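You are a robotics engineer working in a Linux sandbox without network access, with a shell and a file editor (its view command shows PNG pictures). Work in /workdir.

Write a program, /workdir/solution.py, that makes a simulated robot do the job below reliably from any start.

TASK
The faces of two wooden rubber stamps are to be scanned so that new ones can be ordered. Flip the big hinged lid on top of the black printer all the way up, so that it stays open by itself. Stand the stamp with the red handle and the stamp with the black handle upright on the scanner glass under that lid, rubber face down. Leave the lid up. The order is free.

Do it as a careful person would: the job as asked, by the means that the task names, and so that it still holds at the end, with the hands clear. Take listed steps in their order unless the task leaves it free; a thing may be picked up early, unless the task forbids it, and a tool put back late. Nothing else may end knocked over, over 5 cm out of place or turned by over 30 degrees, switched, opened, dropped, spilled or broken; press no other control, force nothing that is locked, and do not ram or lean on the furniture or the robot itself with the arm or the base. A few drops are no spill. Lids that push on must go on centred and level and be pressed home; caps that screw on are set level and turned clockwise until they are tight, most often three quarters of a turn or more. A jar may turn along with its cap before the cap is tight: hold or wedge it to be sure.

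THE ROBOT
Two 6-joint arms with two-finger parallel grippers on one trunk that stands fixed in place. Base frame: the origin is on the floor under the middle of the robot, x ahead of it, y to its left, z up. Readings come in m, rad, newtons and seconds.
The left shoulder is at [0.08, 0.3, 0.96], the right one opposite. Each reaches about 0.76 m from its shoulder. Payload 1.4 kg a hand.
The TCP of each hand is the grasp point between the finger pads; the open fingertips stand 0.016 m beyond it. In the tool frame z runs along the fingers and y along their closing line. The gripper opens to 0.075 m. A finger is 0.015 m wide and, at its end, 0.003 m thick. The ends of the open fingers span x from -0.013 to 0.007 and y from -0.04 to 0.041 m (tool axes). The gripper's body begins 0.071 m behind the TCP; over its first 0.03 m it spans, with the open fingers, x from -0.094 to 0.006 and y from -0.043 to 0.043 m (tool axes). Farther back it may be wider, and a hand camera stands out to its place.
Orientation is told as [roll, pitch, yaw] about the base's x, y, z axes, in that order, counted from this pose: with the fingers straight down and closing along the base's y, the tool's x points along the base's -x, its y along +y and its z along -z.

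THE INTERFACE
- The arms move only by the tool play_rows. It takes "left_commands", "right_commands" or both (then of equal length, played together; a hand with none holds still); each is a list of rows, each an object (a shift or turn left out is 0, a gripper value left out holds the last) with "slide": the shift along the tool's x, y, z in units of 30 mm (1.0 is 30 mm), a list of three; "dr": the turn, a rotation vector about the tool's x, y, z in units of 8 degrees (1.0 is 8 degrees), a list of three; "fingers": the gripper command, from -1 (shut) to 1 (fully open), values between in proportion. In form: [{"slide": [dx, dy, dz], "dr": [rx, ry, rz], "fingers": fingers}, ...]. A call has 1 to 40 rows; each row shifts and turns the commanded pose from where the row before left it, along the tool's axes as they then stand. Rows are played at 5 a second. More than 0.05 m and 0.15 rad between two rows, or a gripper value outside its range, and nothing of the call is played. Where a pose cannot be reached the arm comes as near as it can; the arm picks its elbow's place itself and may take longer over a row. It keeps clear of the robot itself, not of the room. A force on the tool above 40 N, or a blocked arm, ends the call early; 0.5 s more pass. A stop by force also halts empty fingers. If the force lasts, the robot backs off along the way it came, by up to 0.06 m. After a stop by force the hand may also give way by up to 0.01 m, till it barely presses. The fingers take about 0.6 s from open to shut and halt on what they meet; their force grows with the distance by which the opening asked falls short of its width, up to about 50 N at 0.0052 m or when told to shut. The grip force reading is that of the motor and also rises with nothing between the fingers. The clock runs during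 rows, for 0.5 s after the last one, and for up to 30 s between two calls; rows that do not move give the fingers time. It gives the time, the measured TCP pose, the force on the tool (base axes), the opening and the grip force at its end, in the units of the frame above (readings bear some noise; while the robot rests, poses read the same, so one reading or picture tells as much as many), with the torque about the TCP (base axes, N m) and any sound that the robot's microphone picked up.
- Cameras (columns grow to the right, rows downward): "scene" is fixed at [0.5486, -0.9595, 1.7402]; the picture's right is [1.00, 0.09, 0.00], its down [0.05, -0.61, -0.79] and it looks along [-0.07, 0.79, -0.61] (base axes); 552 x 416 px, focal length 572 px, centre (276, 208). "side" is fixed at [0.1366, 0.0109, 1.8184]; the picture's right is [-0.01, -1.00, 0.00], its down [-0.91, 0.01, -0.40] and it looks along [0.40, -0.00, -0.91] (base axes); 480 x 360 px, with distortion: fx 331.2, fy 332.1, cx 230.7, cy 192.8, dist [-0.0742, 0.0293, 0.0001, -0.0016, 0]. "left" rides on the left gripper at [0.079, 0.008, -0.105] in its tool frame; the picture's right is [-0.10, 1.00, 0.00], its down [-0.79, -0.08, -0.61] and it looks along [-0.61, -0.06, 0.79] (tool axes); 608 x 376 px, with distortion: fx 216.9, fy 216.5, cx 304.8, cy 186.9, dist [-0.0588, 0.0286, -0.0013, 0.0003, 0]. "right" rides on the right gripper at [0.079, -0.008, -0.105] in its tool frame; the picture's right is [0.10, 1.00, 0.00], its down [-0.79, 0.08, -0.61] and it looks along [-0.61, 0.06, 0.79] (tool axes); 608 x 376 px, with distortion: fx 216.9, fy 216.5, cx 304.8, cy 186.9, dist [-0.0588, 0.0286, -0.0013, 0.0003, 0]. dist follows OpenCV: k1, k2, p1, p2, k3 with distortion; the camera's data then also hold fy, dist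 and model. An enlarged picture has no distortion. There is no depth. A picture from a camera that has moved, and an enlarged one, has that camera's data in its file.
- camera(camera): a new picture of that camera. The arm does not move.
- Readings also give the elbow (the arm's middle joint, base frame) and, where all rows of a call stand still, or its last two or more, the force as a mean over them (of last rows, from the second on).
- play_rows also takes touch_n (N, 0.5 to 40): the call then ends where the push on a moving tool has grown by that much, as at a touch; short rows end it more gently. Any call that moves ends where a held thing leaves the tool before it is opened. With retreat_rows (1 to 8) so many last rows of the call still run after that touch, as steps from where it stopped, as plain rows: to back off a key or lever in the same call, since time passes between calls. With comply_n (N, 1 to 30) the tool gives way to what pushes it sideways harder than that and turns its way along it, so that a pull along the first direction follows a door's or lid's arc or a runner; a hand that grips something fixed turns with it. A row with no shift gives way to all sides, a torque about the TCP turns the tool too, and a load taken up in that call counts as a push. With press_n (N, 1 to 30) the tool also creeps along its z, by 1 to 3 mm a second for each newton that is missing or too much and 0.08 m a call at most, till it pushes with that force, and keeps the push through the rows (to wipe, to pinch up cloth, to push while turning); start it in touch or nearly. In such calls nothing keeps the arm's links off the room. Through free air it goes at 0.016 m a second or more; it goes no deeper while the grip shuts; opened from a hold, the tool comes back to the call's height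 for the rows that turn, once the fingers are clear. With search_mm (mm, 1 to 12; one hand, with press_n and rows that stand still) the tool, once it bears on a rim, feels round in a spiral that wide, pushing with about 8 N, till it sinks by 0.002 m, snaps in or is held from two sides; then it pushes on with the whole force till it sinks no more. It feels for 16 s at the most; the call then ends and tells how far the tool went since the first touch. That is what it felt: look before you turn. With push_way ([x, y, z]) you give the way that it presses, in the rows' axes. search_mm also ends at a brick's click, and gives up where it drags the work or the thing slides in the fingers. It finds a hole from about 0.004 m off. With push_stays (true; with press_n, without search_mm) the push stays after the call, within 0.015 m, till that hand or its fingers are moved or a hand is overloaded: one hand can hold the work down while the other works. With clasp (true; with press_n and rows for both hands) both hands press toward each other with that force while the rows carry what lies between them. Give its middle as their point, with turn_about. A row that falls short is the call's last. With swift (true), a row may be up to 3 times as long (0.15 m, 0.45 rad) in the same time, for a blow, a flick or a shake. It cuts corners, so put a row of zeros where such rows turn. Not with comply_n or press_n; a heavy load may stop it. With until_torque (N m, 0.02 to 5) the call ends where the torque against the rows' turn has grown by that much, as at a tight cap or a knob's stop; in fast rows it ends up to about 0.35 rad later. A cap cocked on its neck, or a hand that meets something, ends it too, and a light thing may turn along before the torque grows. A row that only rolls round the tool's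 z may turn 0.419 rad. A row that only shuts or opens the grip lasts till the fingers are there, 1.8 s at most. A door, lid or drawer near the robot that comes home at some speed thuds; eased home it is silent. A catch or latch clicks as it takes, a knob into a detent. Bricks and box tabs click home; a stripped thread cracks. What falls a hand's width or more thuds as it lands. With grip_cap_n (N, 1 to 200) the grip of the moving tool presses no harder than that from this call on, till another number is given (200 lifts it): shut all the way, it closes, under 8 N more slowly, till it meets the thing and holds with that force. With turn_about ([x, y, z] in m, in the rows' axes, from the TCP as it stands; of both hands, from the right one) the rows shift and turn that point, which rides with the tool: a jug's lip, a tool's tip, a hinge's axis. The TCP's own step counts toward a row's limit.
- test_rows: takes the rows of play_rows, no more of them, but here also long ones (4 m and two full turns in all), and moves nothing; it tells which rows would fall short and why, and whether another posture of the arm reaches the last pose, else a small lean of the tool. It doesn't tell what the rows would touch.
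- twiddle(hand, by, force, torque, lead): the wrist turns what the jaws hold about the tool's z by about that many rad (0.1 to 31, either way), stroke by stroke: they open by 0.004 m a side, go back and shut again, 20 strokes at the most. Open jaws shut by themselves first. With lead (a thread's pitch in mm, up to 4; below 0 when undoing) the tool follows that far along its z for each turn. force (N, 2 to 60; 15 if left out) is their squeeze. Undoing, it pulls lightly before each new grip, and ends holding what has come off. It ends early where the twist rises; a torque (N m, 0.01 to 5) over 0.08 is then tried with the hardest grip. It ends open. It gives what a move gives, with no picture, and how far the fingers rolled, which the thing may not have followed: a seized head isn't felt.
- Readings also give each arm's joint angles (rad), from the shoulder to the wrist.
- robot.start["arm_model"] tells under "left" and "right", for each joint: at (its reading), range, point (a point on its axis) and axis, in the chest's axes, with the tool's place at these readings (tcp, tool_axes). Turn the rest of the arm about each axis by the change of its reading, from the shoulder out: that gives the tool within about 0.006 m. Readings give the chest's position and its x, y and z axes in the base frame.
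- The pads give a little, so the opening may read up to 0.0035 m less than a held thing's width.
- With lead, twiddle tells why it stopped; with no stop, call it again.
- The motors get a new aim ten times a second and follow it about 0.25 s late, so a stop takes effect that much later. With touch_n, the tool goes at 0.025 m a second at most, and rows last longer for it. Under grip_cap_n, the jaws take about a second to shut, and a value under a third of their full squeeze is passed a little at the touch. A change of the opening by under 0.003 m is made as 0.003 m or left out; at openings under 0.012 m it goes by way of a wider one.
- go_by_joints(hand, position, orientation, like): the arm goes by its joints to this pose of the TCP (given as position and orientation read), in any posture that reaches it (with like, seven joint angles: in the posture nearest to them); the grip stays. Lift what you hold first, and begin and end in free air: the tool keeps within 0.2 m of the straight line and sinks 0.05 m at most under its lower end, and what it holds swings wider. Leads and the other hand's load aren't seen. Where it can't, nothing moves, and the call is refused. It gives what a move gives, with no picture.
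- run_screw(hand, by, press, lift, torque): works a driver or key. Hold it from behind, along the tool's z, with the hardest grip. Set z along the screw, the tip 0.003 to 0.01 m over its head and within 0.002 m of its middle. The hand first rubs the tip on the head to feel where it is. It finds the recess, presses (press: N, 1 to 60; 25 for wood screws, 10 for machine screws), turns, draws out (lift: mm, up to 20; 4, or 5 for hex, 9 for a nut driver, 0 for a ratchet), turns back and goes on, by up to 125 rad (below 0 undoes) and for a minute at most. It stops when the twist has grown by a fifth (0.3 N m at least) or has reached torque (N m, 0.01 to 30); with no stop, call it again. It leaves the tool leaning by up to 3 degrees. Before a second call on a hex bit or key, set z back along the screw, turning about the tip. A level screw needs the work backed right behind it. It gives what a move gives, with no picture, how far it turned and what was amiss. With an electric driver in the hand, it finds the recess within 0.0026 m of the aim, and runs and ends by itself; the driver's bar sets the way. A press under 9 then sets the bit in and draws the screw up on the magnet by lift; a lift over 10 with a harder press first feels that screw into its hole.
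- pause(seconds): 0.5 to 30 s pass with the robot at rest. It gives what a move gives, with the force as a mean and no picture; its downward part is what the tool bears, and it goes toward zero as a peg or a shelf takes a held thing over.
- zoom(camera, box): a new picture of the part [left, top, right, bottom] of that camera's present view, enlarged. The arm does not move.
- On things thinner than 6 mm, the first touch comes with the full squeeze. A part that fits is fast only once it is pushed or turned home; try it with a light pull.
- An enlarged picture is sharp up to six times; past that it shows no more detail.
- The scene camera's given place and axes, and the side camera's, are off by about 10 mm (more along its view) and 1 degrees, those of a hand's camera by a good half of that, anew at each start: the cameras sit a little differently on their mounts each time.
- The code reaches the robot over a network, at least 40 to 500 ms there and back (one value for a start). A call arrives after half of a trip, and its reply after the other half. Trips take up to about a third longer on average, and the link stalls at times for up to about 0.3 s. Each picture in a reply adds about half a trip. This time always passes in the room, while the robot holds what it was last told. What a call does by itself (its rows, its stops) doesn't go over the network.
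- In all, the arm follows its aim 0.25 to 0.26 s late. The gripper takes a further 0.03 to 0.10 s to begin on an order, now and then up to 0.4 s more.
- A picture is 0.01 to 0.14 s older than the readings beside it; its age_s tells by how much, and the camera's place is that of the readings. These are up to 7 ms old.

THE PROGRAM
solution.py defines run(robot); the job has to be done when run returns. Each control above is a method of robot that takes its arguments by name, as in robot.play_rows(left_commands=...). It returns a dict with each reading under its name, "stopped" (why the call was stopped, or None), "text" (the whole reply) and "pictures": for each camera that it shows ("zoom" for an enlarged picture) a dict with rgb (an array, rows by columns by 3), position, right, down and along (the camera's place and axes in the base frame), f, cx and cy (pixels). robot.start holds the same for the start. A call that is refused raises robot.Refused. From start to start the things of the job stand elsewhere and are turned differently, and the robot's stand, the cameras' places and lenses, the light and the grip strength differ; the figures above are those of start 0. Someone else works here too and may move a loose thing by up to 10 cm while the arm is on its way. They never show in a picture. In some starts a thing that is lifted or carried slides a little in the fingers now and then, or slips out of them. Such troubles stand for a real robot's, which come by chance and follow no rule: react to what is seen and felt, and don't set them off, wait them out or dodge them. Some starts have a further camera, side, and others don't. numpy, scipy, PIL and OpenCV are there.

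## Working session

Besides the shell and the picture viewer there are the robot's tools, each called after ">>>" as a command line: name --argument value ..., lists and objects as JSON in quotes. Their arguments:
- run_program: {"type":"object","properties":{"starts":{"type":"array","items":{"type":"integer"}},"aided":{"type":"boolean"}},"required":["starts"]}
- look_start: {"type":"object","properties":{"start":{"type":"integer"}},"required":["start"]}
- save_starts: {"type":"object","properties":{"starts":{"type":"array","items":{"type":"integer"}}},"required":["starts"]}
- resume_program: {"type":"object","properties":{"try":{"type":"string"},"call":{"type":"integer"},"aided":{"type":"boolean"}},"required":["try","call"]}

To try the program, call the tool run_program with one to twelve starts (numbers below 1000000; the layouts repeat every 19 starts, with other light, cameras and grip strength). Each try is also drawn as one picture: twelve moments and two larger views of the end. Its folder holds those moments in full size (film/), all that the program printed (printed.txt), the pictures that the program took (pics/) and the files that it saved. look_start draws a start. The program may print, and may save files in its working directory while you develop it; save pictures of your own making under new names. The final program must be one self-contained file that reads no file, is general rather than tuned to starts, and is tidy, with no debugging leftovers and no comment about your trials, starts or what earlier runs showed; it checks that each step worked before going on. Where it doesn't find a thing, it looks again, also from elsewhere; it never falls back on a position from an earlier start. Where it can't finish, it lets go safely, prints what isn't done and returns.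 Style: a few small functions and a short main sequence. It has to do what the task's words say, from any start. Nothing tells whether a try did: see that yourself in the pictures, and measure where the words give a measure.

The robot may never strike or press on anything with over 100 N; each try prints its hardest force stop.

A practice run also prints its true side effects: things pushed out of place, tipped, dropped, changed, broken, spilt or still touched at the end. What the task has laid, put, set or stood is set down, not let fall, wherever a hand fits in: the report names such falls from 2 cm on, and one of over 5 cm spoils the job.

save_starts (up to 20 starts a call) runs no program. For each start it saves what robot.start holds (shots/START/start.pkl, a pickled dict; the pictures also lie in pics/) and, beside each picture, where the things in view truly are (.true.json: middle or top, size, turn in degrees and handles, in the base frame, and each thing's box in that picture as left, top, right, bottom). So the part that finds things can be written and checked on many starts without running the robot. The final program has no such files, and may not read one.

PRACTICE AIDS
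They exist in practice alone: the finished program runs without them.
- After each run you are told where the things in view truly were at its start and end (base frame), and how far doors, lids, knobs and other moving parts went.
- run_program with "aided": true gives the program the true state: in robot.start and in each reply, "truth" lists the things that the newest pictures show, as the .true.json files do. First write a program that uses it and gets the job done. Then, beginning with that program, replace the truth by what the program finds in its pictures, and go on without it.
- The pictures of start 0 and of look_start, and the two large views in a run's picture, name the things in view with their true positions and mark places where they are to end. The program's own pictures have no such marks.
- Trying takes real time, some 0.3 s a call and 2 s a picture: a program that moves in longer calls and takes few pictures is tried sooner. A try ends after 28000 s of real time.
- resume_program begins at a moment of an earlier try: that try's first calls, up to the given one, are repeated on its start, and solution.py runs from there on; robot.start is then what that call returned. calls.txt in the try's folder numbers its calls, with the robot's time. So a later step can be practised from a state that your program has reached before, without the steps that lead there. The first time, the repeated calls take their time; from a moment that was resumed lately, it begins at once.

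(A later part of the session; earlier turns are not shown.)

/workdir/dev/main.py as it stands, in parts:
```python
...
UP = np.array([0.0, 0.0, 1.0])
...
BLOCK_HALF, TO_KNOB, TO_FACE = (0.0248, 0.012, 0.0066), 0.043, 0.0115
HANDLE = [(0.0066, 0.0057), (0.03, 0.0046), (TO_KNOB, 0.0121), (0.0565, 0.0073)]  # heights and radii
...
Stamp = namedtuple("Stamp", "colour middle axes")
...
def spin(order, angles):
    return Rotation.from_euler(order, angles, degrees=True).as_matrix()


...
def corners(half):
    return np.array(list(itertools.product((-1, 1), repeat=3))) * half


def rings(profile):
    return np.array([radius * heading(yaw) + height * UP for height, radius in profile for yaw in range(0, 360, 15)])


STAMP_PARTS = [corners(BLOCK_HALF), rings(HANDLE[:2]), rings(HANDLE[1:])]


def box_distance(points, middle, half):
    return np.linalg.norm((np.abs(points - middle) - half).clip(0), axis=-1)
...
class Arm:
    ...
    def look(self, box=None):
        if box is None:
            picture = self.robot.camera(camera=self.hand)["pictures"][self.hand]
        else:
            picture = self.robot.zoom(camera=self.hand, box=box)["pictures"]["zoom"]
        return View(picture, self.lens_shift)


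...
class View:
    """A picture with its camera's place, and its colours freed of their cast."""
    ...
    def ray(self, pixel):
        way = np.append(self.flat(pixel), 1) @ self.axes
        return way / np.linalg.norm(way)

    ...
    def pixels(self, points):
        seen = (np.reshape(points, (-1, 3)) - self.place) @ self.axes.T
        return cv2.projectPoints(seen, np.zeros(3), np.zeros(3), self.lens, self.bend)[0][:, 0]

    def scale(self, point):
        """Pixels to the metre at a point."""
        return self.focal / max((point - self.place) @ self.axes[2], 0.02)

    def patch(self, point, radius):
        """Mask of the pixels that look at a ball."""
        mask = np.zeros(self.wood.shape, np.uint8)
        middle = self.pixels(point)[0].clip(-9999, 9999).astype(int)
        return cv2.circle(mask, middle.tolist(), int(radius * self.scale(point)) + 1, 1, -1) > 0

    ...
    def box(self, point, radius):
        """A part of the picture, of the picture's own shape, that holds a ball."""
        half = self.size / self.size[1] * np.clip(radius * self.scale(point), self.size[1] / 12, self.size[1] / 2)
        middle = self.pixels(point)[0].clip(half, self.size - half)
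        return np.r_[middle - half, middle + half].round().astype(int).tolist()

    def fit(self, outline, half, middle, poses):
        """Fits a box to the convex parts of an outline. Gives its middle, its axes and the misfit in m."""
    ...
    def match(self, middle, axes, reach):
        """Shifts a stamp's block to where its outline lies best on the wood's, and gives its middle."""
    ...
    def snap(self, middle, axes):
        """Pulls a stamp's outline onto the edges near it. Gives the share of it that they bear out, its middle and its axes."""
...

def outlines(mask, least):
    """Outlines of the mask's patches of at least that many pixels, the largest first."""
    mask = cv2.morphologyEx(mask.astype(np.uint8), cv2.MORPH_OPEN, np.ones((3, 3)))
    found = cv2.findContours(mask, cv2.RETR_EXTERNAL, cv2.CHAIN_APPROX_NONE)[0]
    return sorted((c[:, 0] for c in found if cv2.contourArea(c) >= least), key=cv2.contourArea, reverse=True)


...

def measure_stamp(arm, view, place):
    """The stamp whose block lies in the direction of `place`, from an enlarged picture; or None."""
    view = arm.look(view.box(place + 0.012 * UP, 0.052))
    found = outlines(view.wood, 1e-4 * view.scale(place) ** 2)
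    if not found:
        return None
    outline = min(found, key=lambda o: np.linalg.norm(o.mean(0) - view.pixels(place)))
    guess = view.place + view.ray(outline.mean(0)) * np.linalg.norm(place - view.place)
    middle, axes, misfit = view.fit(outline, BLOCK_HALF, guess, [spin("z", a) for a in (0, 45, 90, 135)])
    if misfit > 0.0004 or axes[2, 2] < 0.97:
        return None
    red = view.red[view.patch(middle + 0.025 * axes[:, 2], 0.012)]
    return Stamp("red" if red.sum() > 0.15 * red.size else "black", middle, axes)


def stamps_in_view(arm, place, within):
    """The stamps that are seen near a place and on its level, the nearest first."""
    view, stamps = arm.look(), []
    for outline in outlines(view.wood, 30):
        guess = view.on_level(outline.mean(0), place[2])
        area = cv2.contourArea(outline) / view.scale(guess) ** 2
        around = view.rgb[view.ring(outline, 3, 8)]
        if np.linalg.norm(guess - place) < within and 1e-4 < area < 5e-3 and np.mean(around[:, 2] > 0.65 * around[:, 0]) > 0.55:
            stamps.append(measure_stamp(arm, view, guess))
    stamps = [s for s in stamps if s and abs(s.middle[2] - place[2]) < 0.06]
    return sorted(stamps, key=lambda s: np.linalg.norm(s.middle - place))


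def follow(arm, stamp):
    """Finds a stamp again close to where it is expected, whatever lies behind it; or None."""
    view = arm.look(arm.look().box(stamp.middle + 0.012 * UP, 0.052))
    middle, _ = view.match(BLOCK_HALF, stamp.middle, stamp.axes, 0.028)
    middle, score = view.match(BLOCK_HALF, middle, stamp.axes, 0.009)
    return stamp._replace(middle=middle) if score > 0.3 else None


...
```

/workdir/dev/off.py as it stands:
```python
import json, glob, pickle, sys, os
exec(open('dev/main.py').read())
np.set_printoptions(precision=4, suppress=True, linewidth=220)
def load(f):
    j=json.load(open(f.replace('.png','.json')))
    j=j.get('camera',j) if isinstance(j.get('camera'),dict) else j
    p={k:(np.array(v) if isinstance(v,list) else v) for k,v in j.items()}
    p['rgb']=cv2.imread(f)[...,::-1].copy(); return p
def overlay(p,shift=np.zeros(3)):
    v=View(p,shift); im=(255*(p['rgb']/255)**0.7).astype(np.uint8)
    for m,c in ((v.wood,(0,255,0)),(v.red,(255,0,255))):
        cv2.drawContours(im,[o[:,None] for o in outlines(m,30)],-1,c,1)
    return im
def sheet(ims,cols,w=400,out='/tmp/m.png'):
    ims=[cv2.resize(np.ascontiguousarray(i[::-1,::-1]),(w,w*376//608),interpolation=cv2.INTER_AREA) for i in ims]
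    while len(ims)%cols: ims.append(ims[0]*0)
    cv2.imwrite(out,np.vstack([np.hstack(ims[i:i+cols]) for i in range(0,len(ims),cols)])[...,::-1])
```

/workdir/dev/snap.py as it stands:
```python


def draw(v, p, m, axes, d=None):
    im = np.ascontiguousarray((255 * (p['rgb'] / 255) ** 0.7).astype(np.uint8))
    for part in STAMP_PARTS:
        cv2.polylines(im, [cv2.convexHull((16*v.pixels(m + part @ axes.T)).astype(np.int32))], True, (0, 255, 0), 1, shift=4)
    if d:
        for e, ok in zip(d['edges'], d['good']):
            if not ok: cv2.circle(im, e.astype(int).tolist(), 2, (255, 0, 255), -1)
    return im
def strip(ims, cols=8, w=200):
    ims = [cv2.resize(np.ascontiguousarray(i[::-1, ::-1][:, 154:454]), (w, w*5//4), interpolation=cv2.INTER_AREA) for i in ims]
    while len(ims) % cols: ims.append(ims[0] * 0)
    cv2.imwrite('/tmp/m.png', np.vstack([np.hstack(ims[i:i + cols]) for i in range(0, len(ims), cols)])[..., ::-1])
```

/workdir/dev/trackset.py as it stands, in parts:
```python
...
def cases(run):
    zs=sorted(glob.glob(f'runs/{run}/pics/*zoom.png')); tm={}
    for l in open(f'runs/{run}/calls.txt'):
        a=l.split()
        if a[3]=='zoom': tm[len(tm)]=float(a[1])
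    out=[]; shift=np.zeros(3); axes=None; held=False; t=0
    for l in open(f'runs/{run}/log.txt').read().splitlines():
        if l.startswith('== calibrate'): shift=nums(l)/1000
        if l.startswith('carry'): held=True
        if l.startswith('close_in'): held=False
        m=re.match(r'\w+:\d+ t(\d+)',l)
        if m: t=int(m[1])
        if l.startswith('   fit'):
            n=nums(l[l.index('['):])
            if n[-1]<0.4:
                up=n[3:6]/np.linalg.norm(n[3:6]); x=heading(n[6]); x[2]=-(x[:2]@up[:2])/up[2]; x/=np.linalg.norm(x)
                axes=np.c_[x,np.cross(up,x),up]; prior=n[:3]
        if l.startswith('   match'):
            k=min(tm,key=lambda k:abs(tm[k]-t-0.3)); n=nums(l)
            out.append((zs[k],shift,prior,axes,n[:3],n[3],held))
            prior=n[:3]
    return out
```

```bash
cd /workdir; python3 - <<'EOF'
s=open('dev/main.py').read()
def rep(a,b,n=1):
    global s
    assert s.count(a)==n,(a,s.count(a))
    s=s.replace(a,b)
a=s.index('def measure_stamp'); b=s.index('def stamps_in_view')
s=s[:a]+'''def measure_stamp(view, place):
    """The stamp, standing or lying, whose block is seen in the direction of `place`; or None."""
    found = outlines(view.wood, 1e-4 * view.scale(place) ** 2)
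    if not found:
        return None
    outline = min(found, key=lambda o: np.linalg.norm(o.mean(0) - view.pixels(place)))
    guess, tries = view.place + view.ray(outline.mean(0)) * np.linalg.norm(place - view.place), []
    for pose in RESTING:
        middle, axes, misfit = view.fit(outline, BLOCK_HALF, guess, [pose])
        if misfit < 0.001:
            tries.append(view.snap(middle, axes))
            if tries[-1][0] > 0.85:
                break
    score, middle, axes = max(tries, key=lambda t: t[0], default=(0, None, None))
    if score < 0.65:
        return None
    red = view.red[view.patch(middle + TO_KNOB * axes[:, 2], 0.009)]
    return Stamp("red" if red.sum() > 0.3 * red.size else "black", middle, axes)


'''+s[b:]
rep('''            stamps.append(measure_stamp(arm, view, guess))''','''            stamps.append(measure_stamp(arm.look(view.box(guess + 0.012 * UP, 0.06)), guess))''')
rep('''    middle, _ = view.match(BLOCK_HALF, stamp.middle, stamp.axes, 0.028)
    middle, score = view.match(BLOCK_HALF, middle, stamp.axes, 0.009)
    return stamp._replace(middle=middle) if score > 0.3 else None
''','''    score, middle, axes = view.snap(view.match(stamp.middle, stamp.axes, 0.028), stamp.axes)
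    return Stamp(stamp.colour, middle, axes) if score > 0.55 else None
''')
rep('''arm.look().box(stamp.middle + 0.012 * UP, 0.052))''','''arm.look().box(stamp.middle + 0.02 * stamp.axes[:, 2], 0.055))''')
rep('''STAMP_PARTS = [corners(BLOCK_HALF), rings(HANDLE[:2]), rings(HANDLE[1:])]
''','''STAMP_PARTS = [corners(BLOCK_HALF), rings(HANDLE[:2]), rings(HANDLE[1:])]
RESTING = [spin("z", yaw) for yaw in range(0, 180, 45)]  # on the rubber, on a long side, on an end
RESTING += [spin("z", yaw) @ tip for tip in (spin("x", 90), spin("y", 107)) for yaw in range(0, 360, 45)]
''')
open('dev/main.py','w').write(s)
EOF
cat > /tmp/t5.py <<'EOF'
exec(open('dev/trackset.py').read()); exec(open('dev/snap.py').read())
from multiprocessing import Pool
import time
C=pickle.load(open('/tmp/C.pkl','rb')); used={c[1] for c in C}
Z=[z for r in sorted(glob.glob('runs/025_*'))+sorted(glob.glob('runs/026_*')) for z in sorted(glob.glob(r+'/pics/*zoom.png'))[1:] if z not in used]
_snap=View.snap; SC=[]
def sn(self,m,a):
    o=_snap(self,m,a); SC.append(round(o[0],2)); return o
View.snap=sn
def job(z):
    p=load(z); v=View(p,np.zeros(3)); SC.clear(); t=time.time()
    place=v.place+v.ray(v.size/2)*v.focal*0.052/188
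    s=measure_stamp(v,place)
    red=s and v.red[v.patch(s.middle + TO_KNOB * s.axes[:, 2], 0.009)].mean()
    return z,s,list(SC),time.time()-t,red
with Pool(2) as P: R=P.map(job,Z)
print(len(R), 'found',sum(r[1] is not None for r in R),'time',np.percentile([r[3] for r in R],[50,90,100]))
print('best scores',np.sort([max(r[2],default=0) for r in R]).tolist())
print('red share',np.sort([r[4] for r in R if r[1]]).round(2).tolist())
ims=[]
for z,s,sc,t,red in R:
    if (s and (max(sc)<0.86 or s.axes[2,2]<0.9)) or (not s and max(sc,default=0)>0.4):
        p=load(z); v=View(p,np.zeros(3)); print(z[5:],sc,s and (s.colour,s.axes[:,2].round(2)))
        ims.append(draw(v,p,s.middle,s.axes) if s else p['rgb'])
strip(ims[:24])
EOF
time python3 /tmp/t5.py
```

```text
166 found 117 time [0.1005 1.1774 2.4225]
best scores [0.0, 0.0, 0.0, 0.0, 0.0, 0.0, 0.0, 0.0, 0.0, 0.0, 0.0, 0.0, 0.0, 0.0, 0.0, 0.0, 0.0, 0.0, 0.0, 0.0, 0.0, 0.0, 0.0, 0.0, 0.0, 0.0, 0.0, 0.0, 0.0, 0.0, 0.0, 0.0, 0.0, 0.0, 0.0, 0.0, 0.24, 0.26, 0.28, 0.43, 0.43, 0.48, 0.48, 0.49, 0.49, 0.52, 0.54, 0.58, 0.6, 0.73, 0.74, 0.74, 0.74, 0.76, 0.76, 0.77, 0.78, 0.82, 0.83, 0.83, 0.83, 0.84, 0.85, 0.85, 0.85, 0.86, 0.86, 0.86, 0.86, 0.87, 0.87, 0.88, 0.88, 0.89, 0.89, 0.89, 0.89, 0.89, 0.89, 0.9, 0.9, 0.9, 0.9, 0.9, 0.9, 0.9, 0.91, 0.91, 0.91, 0.91, 0.91, 0.91, 0.92, 0.92, 0.92, 0.92, 0.92, 0.92, 0.92, 0.92, 0.92, 0.92, 0.92, 0.92, 0.92, 0.93, 0.93, 0.93, 0.93, 0.93, 0.93, 0.93, 0.93, 0.93, 0.93, 0.93, 0.93, 0.93, 0.94, 0.94, 0.94, 0.94, 0.95, 0.95, 0.95, 0.95, 0.95, 0.95, 0.95, 0.95, 0.95, 0.96, 0.96, 0.96, 0.96, 0.96, 0.96, 0.96, 0.96, 0.96, 0.97, 0.97, 0.97, 0.97, 0.97, 0.98, 0.98, 0.98, 0.98, 0.98, 0.98, 0.98, 0.98, 0.98, 0.98, 0.99, 0.99, 0.99, 0.99, 0.99, 0.99, 0.99, 0.99, 0.99, 1.0, 1.0]
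red share [0.0, 0.0, 0.0, 0.0, 0.0, 0.0, 0.0, 0.0, 0.0, 0.0, 0.0, 0.0, 0.0, 0.0, 0.0, 0.0, 0.0, 0.0, 0.0, 0.0, 0.0, 0.0, 0.0, 0.0, 0.0, 0.0, 0.0, 0.0, 0.0, 0.0, 0.0, 0.0, 0.0, 0.0, 0.0, 0.0, 0.0, 0.0, 0.0, 0.0, 0.0, 0.0, 0.0, 0.0, 0.0, 0.0, 0.0, 0.0, 0.0, 0.0, 0.0, 0.0, 0.0, 0.0, 0.0, 0.0, 0.0, 0.0, 0.69, 0.73, 0.8, 0.85, 0.85, 0.86, 0.86, 0.86, 0.88, 0.88, 0.89, 0.91, 0.91, 0.92, 0.94, 0.99, 1.0, 1.0, 1.0, 1.0, 1.0, 1.0, 1.0, 1.0, 1.0, 1.0, 1.0, 1.0, 1.0, 1.0, 1.0, 1.0, 1.0, 1.0, 1.0, 1.0, 1.0, 1.0, 1.0, 1.0, 1.0, 1.0, 1.0, 1.0, 1.0, 1.0, 1.0, 1.0, 1.0, 1.0, 1.0, 1.0, 1.0, 1.0, 1.0, 1.0, 1.0, 1.0, 1.0]
025_start36/pics/123_zoom.png [np.float64(0.64), np.float64(0.52), np.float64(0.83), np.float64(0.83), np.float64(0.47), np.float64(0.58), np.float64(0.58), np.float64(0.58), np.float64(0.56), np.float64(0.54), np.float64(0.48), np.float64(0.47), 0, np.float64(0.55), np.float64(0.62), np.float64(0.57), np.float64(0.53), np.float64(0.54), np.float64(0.52), np.float64(0.51)] ('black', array([-0.09, -0.01,  1.  ]))
025_start40/pics/118_zoom.png [np.float64(0.31), np.float64(0.26), np.float64(0.2), np.float64(0.3), np.float64(0.36), np.float64(0.36), np.float64(0.43), np.float64(0.32), np.float64(0.32), np.float64(0.32), np.float64(0.32), np.float64(0.36), np.float64(0.41), np.float64(0.3), np.float64(0.43), np.float64(0.3)] None
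025_start40/pics/119_zoom.png [np.float64(0.32), np.float64(0.34), np.float64(0.36), np.float64(0.43), np.float64(0.34), 0, 0, np.float64(0.37), np.float64(0.42), np.float64(0.42), np.float64(0.29), np.float64(0.38), np.float64(0.41), np.float64(0.38), np.float64(0.48)] None
025_start40/pics/127_zoom.png [np.float64(0.83), np.float64(0.83), np.float64(0.85)] ('black', array([-0.04, -0.01,  1.  ]))
025_start40/pics/167_zoom.png [np.float64(0.85), np.float64(0.85), np.float64(0.47), 0, np.float64(0.73), np.float64(0.47), np.float64(0.48), np.float64(0.64), np.float64(0.38), np.float64(0.85), np.float64(0.84), np.float64(0.48), 0, np.float64(0.39), np.float64(0.38), np.float64(0.38)] ('black', array([-0.05,  0.  ,  1.  ]))
025_start42/pics/157_zoom.png [np.float64(0.23), np.float64(0.4), np.float64(0.39), np.float64(0.08), np.float64(0.49), np.float64(0.25), np.float64(0.41), np.float64(0.37), np.float64(0.26), np.float64(0.43), np.float64(0.34), np.float64(0.41), np.float64(0.43), np.float64(0.42), np.float64(0.29)] None
025_start42/pics/158_zoom.png [np.float64(0.41), np.float64(0.72), np.float64(0.72), np.float64(0.41), np.float64(0.37), np.float64(0.51), np.float64(0.39), np.float64(0.38), np.float64(0.76), np.float64(0.4), np.float64(0.42), np.float64(0.4), np.float64(0.63), np.float64(0.51)] ('black', array([-0.01,  0.  ,  1.  ]))
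025_start42/pics/208_zoom.png [np.float64(0.54), np.float64(0.74), np.float64(0.48), np.float64(0.49), np.float64(0.42), np.float64(0.74), np.float64(0.49), np.float64(0.66), np.float64(0.36), np.float64(0.36), np.float64(0.35), np.float64(0.66), np.float64(0.43), 0] ('black', array([-0.01, -0.  ,  1.  ]))
025_start44/pics/117_zoom.png [np.float64(0.18), np.float64(0.41), np.float64(0.39), np.float64(0.34), np.float64(0.22), np.float64(0.34), np.float64(0.4), np.float64(0.4), np.float64(0.4), np.float64(0.28), np.float64(0.29), np.float64(0.48), np.float64(0.35), np.float64(0.46), np.float64(0.43), np.float64(0.39)] None
025_start44/pics/172_zoom.png [np.float64(0.83), np.float64(0.38), np.float64(0.83), np.float64(0.47), np.float64(0.34), np.float64(0.33), np.float64(0.82), np.float64(0.38), np.float64(0.35), np.float64(0.59), np.float64(0.61), np.float64(0.39), np.float64(0.38), np.float64(0.39), np.float64(0.37), np.float64(0.62)] ('red', array([ 0.01, -0.02,  1.  ]))
025_start45/pics/119_zoom.png [np.float64(0.31), np.float64(0.2), np.float64(0.23), np.float64(0.17), np.float64(0.21), np.float64(0.37), np.float64(0.21), np.float64(0.41), np.float64(0.27), np.float64(0.22), np.float64(0.29), np.float64(0.3), np.float64(0.28), np.float64(0.16), np.float64(0.38), np.float64(0.43), np.float64(0.3), np.float64(0.13)] None
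025_start46/pics/122_zoom.png [np.float64(0.38), np.float64(0.38), np.float64(0.38), np.float64(0.35), np.float64(0.6), np.float64(0.59), np.float64(0.54), np.float64(0.4), np.float64(0.4), np.float64(0.41), np.float64(0.48), np.float64(0.57)] None
025_start46/pics/123_zoom.png [np.float64(0.34), np.float64(0.45), np.float64(0.45), np.float64(0.3), np.float64(0.47), np.float64(0.74), np.float64(0.74), np.float64(0.74), np.float64(0.3), np.float64(0.41), np.float64(0.41), np.float64(0.41), 0, np.float64(0.26), np.float64(0.27), np.float64(0.47)] ('black', array([ 0.98, -0.18, -0.01]))
025_start46/pics/180_zoom.png [np.float64(0.37), np.float64(0.38), np.float64(0.44), np.float64(0.41), np.float64(0.34), np.float64(0.77), np.float64(0.77), np.float64(0.77), np.float64(0.28), np.float64(0.43), np.float64(0.44), np.float64(0.44), np.float64(0.38), 0, np.float64(0.13), np.float64(0.31), np.float64(0.34), np.float64(0.4)] ('black', array([ 0.98, -0.19, -0.  ]))
025_start46/pics/181_zoom.png [np.float64(0.28), np.float64(0.84), np.float64(0.52), np.float64(0.51), np.float64(0.42), np.float64(0.89)] ('red', array([ 0.98, -0.21,  0.04]))
025_start47/pics/081_zoom.png [np.float64(0.74), np.float64(0.74), np.float64(0.55), np.float64(0.62), np.float64(0.59), np.float64(0.54), 0, np.float64(0.63), np.float64(0.42), np.float64(0.4), np.float64(0.44), np.float64(0.44), np.float64(0.5), 0] ('black', array([-0.02, -0.05,  1.  ]))
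025_start47/pics/128_zoom.png [np.float64(0.2), np.float64(0.33), np.float64(0.33), np.float64(0.41), np.float64(0.32), np.float64(0.32), np.float64(0.54), np.float64(0.4), np.float64(0.4), np.float64(0.4), np.float64(0.34), np.float64(0.32), np.float64(0.19), np.float64(0.41), np.float64(0.41), np.float64(0.41), np.float64(0.36)] None
025_start47/pics/133_zoom.png [np.float64(0.73), np.float64(0.73), np.float64(0.71), np.float64(0.47), np.float64(0.73), np.float64(0.51), np.float64(0.58), np.float64(0.56), np.float64(0.42), np.float64(0.44), np.float64(0.44), np.float64(0.44), np.float64(0.54), np.float64(0.65)] ('black', array([0.45, 0.89, 0.12]))
025_start47/pics/138_zoom.png [np.float64(0.78), np.float64(0.75), np.float64(0.47), np.float64(0.59), np.float64(0.48), np.float64(0.48), np.float64(0.55), np.float64(0.46), 0, 0, np.float64(0.69), np.float64(0.39), np.float64(0.62), np.float64(0.57), np.float64(0.62), 0] ('black', array([-0.09, -0.01,  1.  ]))
025_start47/pics/187_zoom.png [np.float64(0.76), np.float64(0.76), np.float64(0.76), np.float64(0.5), np.float64(0.39), np.float64(0.5), np.float64(0.39), np.float64(0.43), np.float64(0.75), np.float64(0.4), np.float64(0.4), np.float64(0.38), np.float64(0.38), np.float64(0.51), np.float64(0.49)] ('black', array([-0.09, -0.04,  1.  ]))
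026_start50/pics/080_zoom.png [np.float64(0.81), np.float64(0.84), np.float64(0.33), np.float64(0.53), np.float64(0.29), np.float64(0.51), np.float64(0.65), np.float64(0.65), np.float64(0.42), np.float64(0.47), np.float64(0.48), np.float64(0.47), np.float64(0.58), np.float64(0.32)] ('black', array([ 0.02, -0.01,  1.  ]))
026_start50/pics/085_zoom.png [np.float64(0.52), np.float64(0.52), np.float64(0.37), np.float64(0.43), np.float64(0.36), np.float64(0.5), np.float64(0.33), np.float64(0.32), np.float64(0.36), np.float64(0.46), 0, 0, np.float64(0.34), np.float64(0.43), np.float64(0.39), np.float64(0.5), np.float64(0.46)] None
026_start50/pics/097_zoom.png [np.float64(0.83), np.float64(0.75), np.float64(0.81), np.float64(0.47), np.float64(0.33), np.float64(0.49), np.float64(0.34), np.float64(0.31), np.float64(0.36), np.float64(0.42), 0, 0, np.float64(0.43), np.float64(0.41), np.float64(0.36), np.float64(0.48), np.float64(0.49)] ('black', array([ 0.01, -0.01,  1.  ]))
026_start50/pics/110_zoom.png [np.float64(0.82), np.float64(0.82), np.float64(0.53), np.float64(0.37), np.float64(0.48), np.float64(0.5), np.float64(0.51), np.float64(0.32), np.float64(0.47), np.float64(0.45), np.float64(0.54), np.float64(0.54), np.float64(0.54), np.float64(0.43), np.float64(0.37), np.float64(0.37), np.float64(0.47), np.float64(0.34)] ('black', array([ 0.04, -0.01,  1.  ]))
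026_start50/pics/155_zoom.png [np.float64(0.43), np.float64(0.44), np.float64(0.55), np.float64(0.46), np.float64(0.55), np.float64(0.54), np.float64(0.43), np.float64(0.58)] None
026_start50/pics/160_zoom.png [np.float64(0.48), np.float64(0.49)] None
026_start53/pics/134_zoom.png [np.float64(0.37), np.float64(0.85), np.float64(0.85), np.float64(0.52), np.float64(0.36), np.float64(0.35), np.float64(0.38), np.float64(0.25), np.float64(0.26), np.float64(0.54), np.float64(0.54), np.float64(0.37), np.float64(0.37), np.float64(0.37), np.float64(0.54), np.float64(0.54)] ('black', array([-0.04,  0.06,  1.  ]))
real	0m32.902s
user	1m2.211s
sys	0m0.755s
```

View /tmp/m.png

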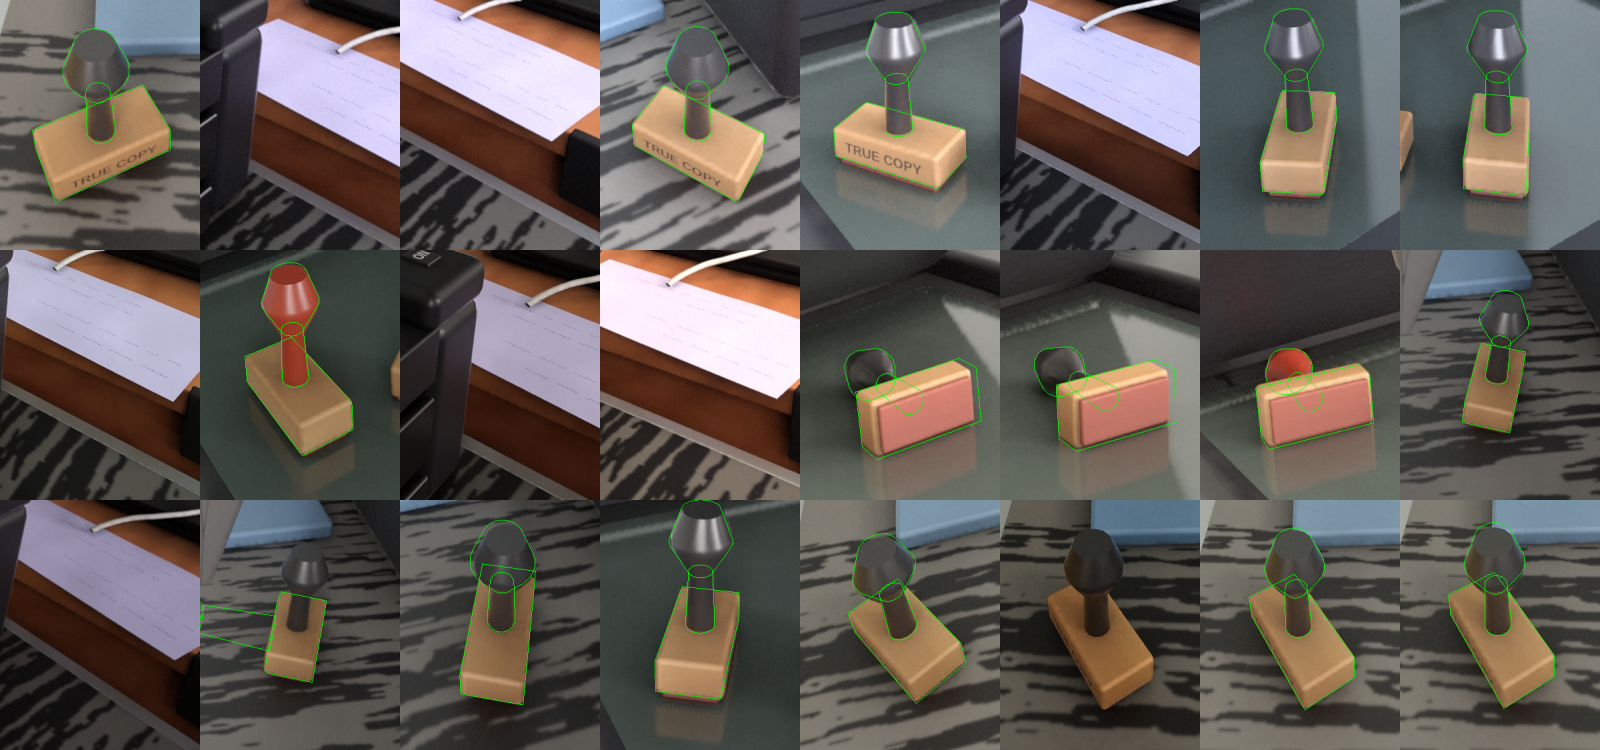

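```bash
cd /workdir; cat > /tmp/t6.py <<'EOF'
exec(open('dev/trackset.py').read()); exec(open('dev/snap.py').read())
ims=[]
for z in ['runs/026_start50/pics/085_zoom.png','runs/025_start46/pics/122_zoom.png','runs/025_start47/pics/133_zoom.png']:
    p=load(z); v=View(p,np.zeros(3)); place=v.place+v.ray(v.size/2)*v.focal*0.052/188
    o=min(outlines(v.wood,500), key=lambda o: np.linalg.norm(o.mean(0) - v.pixels(place)))
    w=np.dstack([(v.woodiness*255).astype(np.uint8)]*3).copy(); cv2.drawContours(w,[o[:,None]],-1,(255,0,0),1); ims.append(w)
    guess=v.place+v.ray(o.mean(0))*np.linalg.norm(place-v.place)
    for pose in RESTING[:3]:
        m,a,e=v.fit(o,BLOCK_HALF,guess,[pose]); print(z[-20:],m,a[:,2].round(2),round(e*1000,2)); ims.append(draw(v,p,m,a))
strip(ims,4,240)
EOF
python3 /tmp/t6.py
```

```text
50/pics/085_zoom.png [0.4873 0.3672 0.7537] [-0.24  0.11  0.97] 0.57
50/pics/085_zoom.png [0.4872 0.3672 0.7539] [-0.26  0.09  0.96] 0.56
50/pics/085_zoom.png [0.4572 0.3653 0.8072] [ 0.38 -0.81  0.45] 0.63
46/pics/122_zoom.png [ 0.4303 -0.0347  0.9826] [-0.01  0.41  0.91] 0.21
46/pics/122_zoom.png [ 0.4286 -0.0139  0.9957] [-0.04 -0.29  0.96] 0.11
46/pics/122_zoom.png [ 0.4262 -0.0137  0.9958] [-0.02 -0.29  0.96] 0.2
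47/pics/133_zoom.png [0.5711 0.1452 0.752 ] [-0.01 -0.06  1.  ] 0.16
47/pics/133_zoom.png [0.4613 0.1759 0.8468] [-0.04 -0.1   0.99] 2.57
47/pics/133_zoom.png [0.4788 0.2039 0.8484] [-0.02 -0.06  1.  ] 2.45
```

View /tmp/m.png

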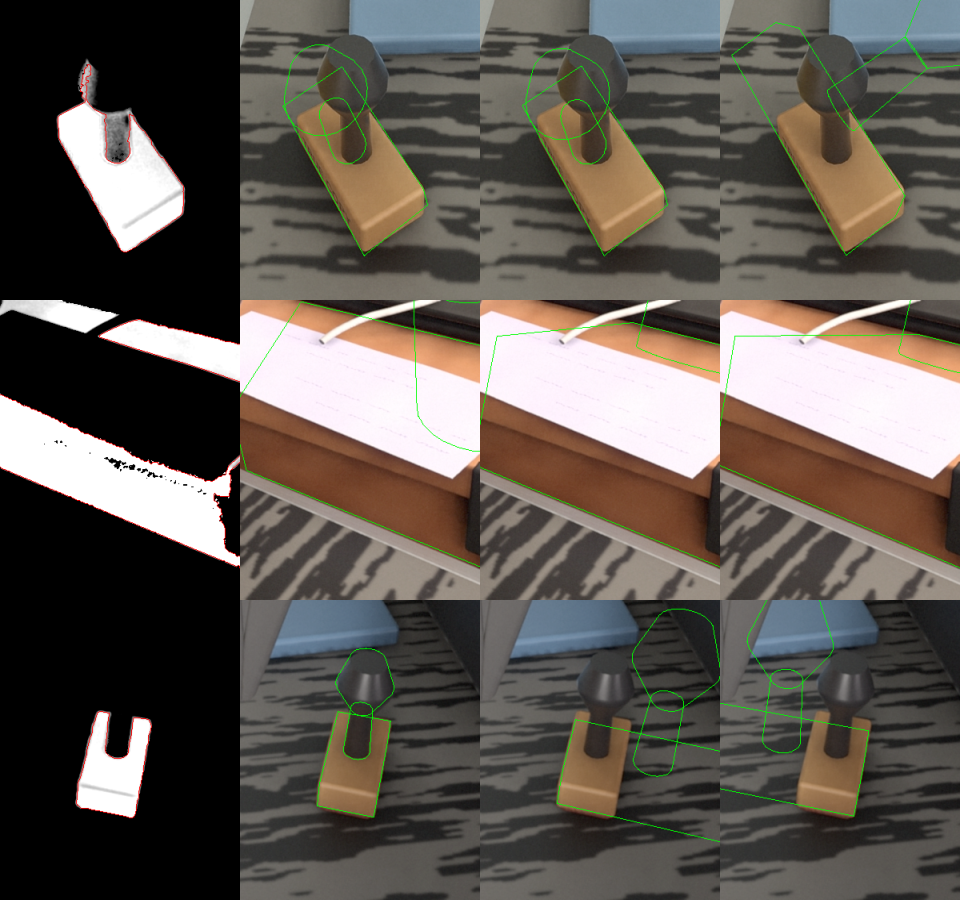

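```bash
cd /workdir; python3 - <<'EOF'
s=open('dev/main.py').read()
def rep(a,b,n=1):
    global s
    assert s.count(a)==n,(a,s.count(a))
    s=s.replace(a,b)
a=s.index('def measure_stamp'); b=s.index('def stamps_in_view')
s=s[:a]+'''def stamp_poses(view, place):
    """Fits of a stamp, first standing and then lying, to the wood that is seen in the direction of `place`."""
    distance = np.linalg.norm(place - view.place)
    for poses, thinnest, handicap in (STANDING, 0.0035 * view.scale(place), 0), (LYING, 3, 0.07):
        found = outlines(view.wood, 1e-4 * view.scale(place) ** 2, int(thinnest) | 1)
        for outline in sorted(found, key=lambda o: np.linalg.norm(o.mean(0) - view.pixels(place)))[:1]:
            guess = view.place + view.ray(outline.mean(0)) * distance
            for pose in poses:
                middle, axes, misfit = view.fit(outline, BLOCK_HALF, guess, [pose])
                if misfit < 0.001 and np.linalg.norm(middle - guess) < 0.35 * distance:
                    score, middle, axes = view.snap(middle, axes)
                    yield score - handicap, middle, axes


def measure_stamp(view, place):
    """The stamp whose block is seen in the direction of `place`, or None."""
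    best, stamp = 0.6, None
    for score, middle, axes in stamp_poses(view, place):
        if score > best:
            red = view.red[view.patch(middle + TO_KNOB * axes[:, 2], 0.009)]
            best, stamp = score, Stamp("red" if red.sum() > 0.3 * red.size else "black", middle, axes)
        if best > 0.8:
            break
    return stamp


'''+s[b:]
rep('''RESTING = [spin("z", yaw) for yaw in range(0, 180, 45)]  # on the rubber, on a long side, on an end
RESTING += [spin("z", yaw) @ tip for tip in (spin("x", 90), spin("y", 107)) for yaw in range(0, 360, 45)]
''','''STANDING = [spin("z", yaw) for yaw in range(0, 180, 45)]
LYING = [spin("z", yaw) @ tip for tip in (spin("x", 90), spin("y", 107)) for yaw in range(0, 360, 45)]
''')
rep('''def outlines(mask, least):
    """Outlines of the mask's patches of at least that many pixels, the largest first."""
    mask = cv2.morphologyEx(mask.astype(np.uint8), cv2.MORPH_OPEN, np.ones((3, 3)))''','''def outlines(mask, least, thinnest=3):
    """Outlines of the mask's patches of at least that many pixels, without thin spurs, the largest first."""
    brush = cv2.getStructuringElement(cv2.MORPH_ELLIPSE if thinnest > 3 else cv2.MORPH_RECT, (thinnest, thinnest))
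    mask = cv2.morphologyEx(mask.astype(np.uint8), cv2.MORPH_OPEN, brush)''')
open('dev/main.py','w').write(s)
EOF
sed -i 's/SC.append(round(o\[0\],2))/SC.append(round(float(o[0]),2))/; s/max(sc)<0.86/max(sc)<0.8/; s/print(z\[5:\],sc,/print(z[5:],sorted(sc)[::-1][:4],/; /^print(.red share/d' /tmp/t5.py; time python3 /tmp/t5.py
```

```text
166 found 107 time [0.0742 0.7352 1.322 ]
best scores [0.0, 0.0, 0.0, 0.0, 0.0, 0.0, 0.0, 0.0, 0.0, 0.0, 0.0, 0.0, 0.0, 0.0, 0.0, 0.0, 0.0, 0.0, 0.0, 0.0, 0.0, 0.0, 0.0, 0.0, 0.0, 0.0, 0.0, 0.0, 0.0, 0.0, 0.0, 0.0, 0.0, 0.0, 0.09, 0.11, 0.16, 0.26, 0.28, 0.28, 0.41, 0.42, 0.47, 0.49, 0.49, 0.5, 0.5, 0.5, 0.51, 0.51, 0.53, 0.54, 0.54, 0.57, 0.58, 0.58, 0.59, 0.6, 0.64, 0.71, 0.73, 0.74, 0.74, 0.76, 0.76, 0.77, 0.77, 0.79, 0.8, 0.81, 0.82, 0.84, 0.84, 0.84, 0.84, 0.84, 0.86, 0.87, 0.88, 0.88, 0.88, 0.88, 0.88, 0.88, 0.89, 0.89, 0.89, 0.89, 0.89, 0.89, 0.9, 0.9, 0.9, 0.9, 0.9, 0.9, 0.91, 0.91, 0.91, 0.91, 0.91, 0.91, 0.91, 0.91, 0.91, 0.92, 0.92, 0.92, 0.92, 0.92, 0.92, 0.92, 0.92, 0.93, 0.93, 0.93, 0.93, 0.93, 0.93, 0.93, 0.93, 0.93, 0.93, 0.94, 0.94, 0.94, 0.95, 0.95, 0.95, 0.95, 0.95, 0.95, 0.96, 0.96, 0.96, 0.96, 0.96, 0.96, 0.96, 0.96, 0.97, 0.97, 0.97, 0.97, 0.97, 0.97, 0.97, 0.97, 0.98, 0.98, 0.98, 0.98, 0.98, 0.98, 0.99, 0.99, 0.99, 0.99, 0.99, 0.99, 0.99, 0.99, 0.99, 0.99, 0.99, 1.0]
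025_start36/pics/068_zoom.png [0.57, 0.55, 0.53, 0.46] None
025_start36/pics/119_zoom.png [0.59, 0.52, 0.37] None
025_start40/pics/072_zoom.png [0.51, 0.38, 0.37, 0.32] None
025_start40/pics/118_zoom.png [0.5, 0.46, 0.43, 0.41] None
025_start40/pics/119_zoom.png [0.5, 0.48, 0.48, 0.47] None
025_start40/pics/122_zoom.png [0.53, 0.53, 0.51, 0.49] None
025_start42/pics/157_zoom.png [0.49, 0.47, 0.35, 0.33] None
025_start42/pics/158_zoom.png [0.76, 0.72, 0.72, 0.72] ('black', array([-0.01,  0.01,  1.  ]))
025_start42/pics/208_zoom.png [0.74, 0.73, 0.66, 0.66] ('black', array([-0.01, -0.  ,  1.  ]))
025_start43/pics/069_zoom.png [0.54, 0.47, 0.47] None
025_start43/pics/123_zoom.png [0.51, 0.45, 0.45] None
025_start44/pics/117_zoom.png [0.41, 0.41, 0.33] None
025_start45/pics/119_zoom.png [0.42, 0.42, 0.4, 0.3] None
025_start46/pics/122_zoom.png [0.47, 0.47, 0.4, 0.38] None
025_start46/pics/123_zoom.png [0.74, 0.74, 0.74, 0.47] ('black', array([ 0.98, -0.18, -0.01]))
025_start46/pics/137_zoom.png [0.64, 0.62, 0.56, 0.49] None
025_start46/pics/180_zoom.png [0.77, 0.77, 0.77, 0.46] ('black', array([ 0.98, -0.19, -0.  ]))
025_start46/pics/181_zoom.png [0.89, 0.59, 0.47, 0.42] ('red', array([ 0.98, -0.21,  0.04]))
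025_start47/pics/081_zoom.png [0.71, 0.71, 0.59, 0.55] ('black', array([-0.02, -0.05,  1.  ]))
025_start47/pics/128_zoom.png [0.5, 0.48, 0.44] None
025_start47/pics/133_zoom.png [0.73, 0.73, 0.73, 0.71] ('black', array([-0.02, -0.05,  1.  ]))
025_start47/pics/138_zoom.png [0.77, 0.75, 0.69, 0.62] ('black', array([-0.09, -0.01,  1.  ]))
025_start47/pics/187_zoom.png [0.76, 0.76, 0.75, 0.51] ('black', array([-0.09, -0.04,  1.  ]))
026_start50/pics/079_zoom.png [0.6, 0.49, 0.49, 0.48] None
026_start50/pics/085_zoom.png [0.79, 0.78, 0.78, 0.5] ('black', array([ 0.01, -0.01,  1.  ]))
026_start50/pics/092_zoom.png [0.58, 0.57, 0.49, 0.48] None
026_start50/pics/104_zoom.png [0.54, 0.45, 0.43, 0.42] None
026_start50/pics/155_zoom.png [0.58, 0.55, 0.55, 0.54] None
026_start50/pics/159_zoom.png [0.49, 0.48, 0.48, 0.48] None
real	0m26.573s
user	0m46.825s
sys	0m0.642s
```

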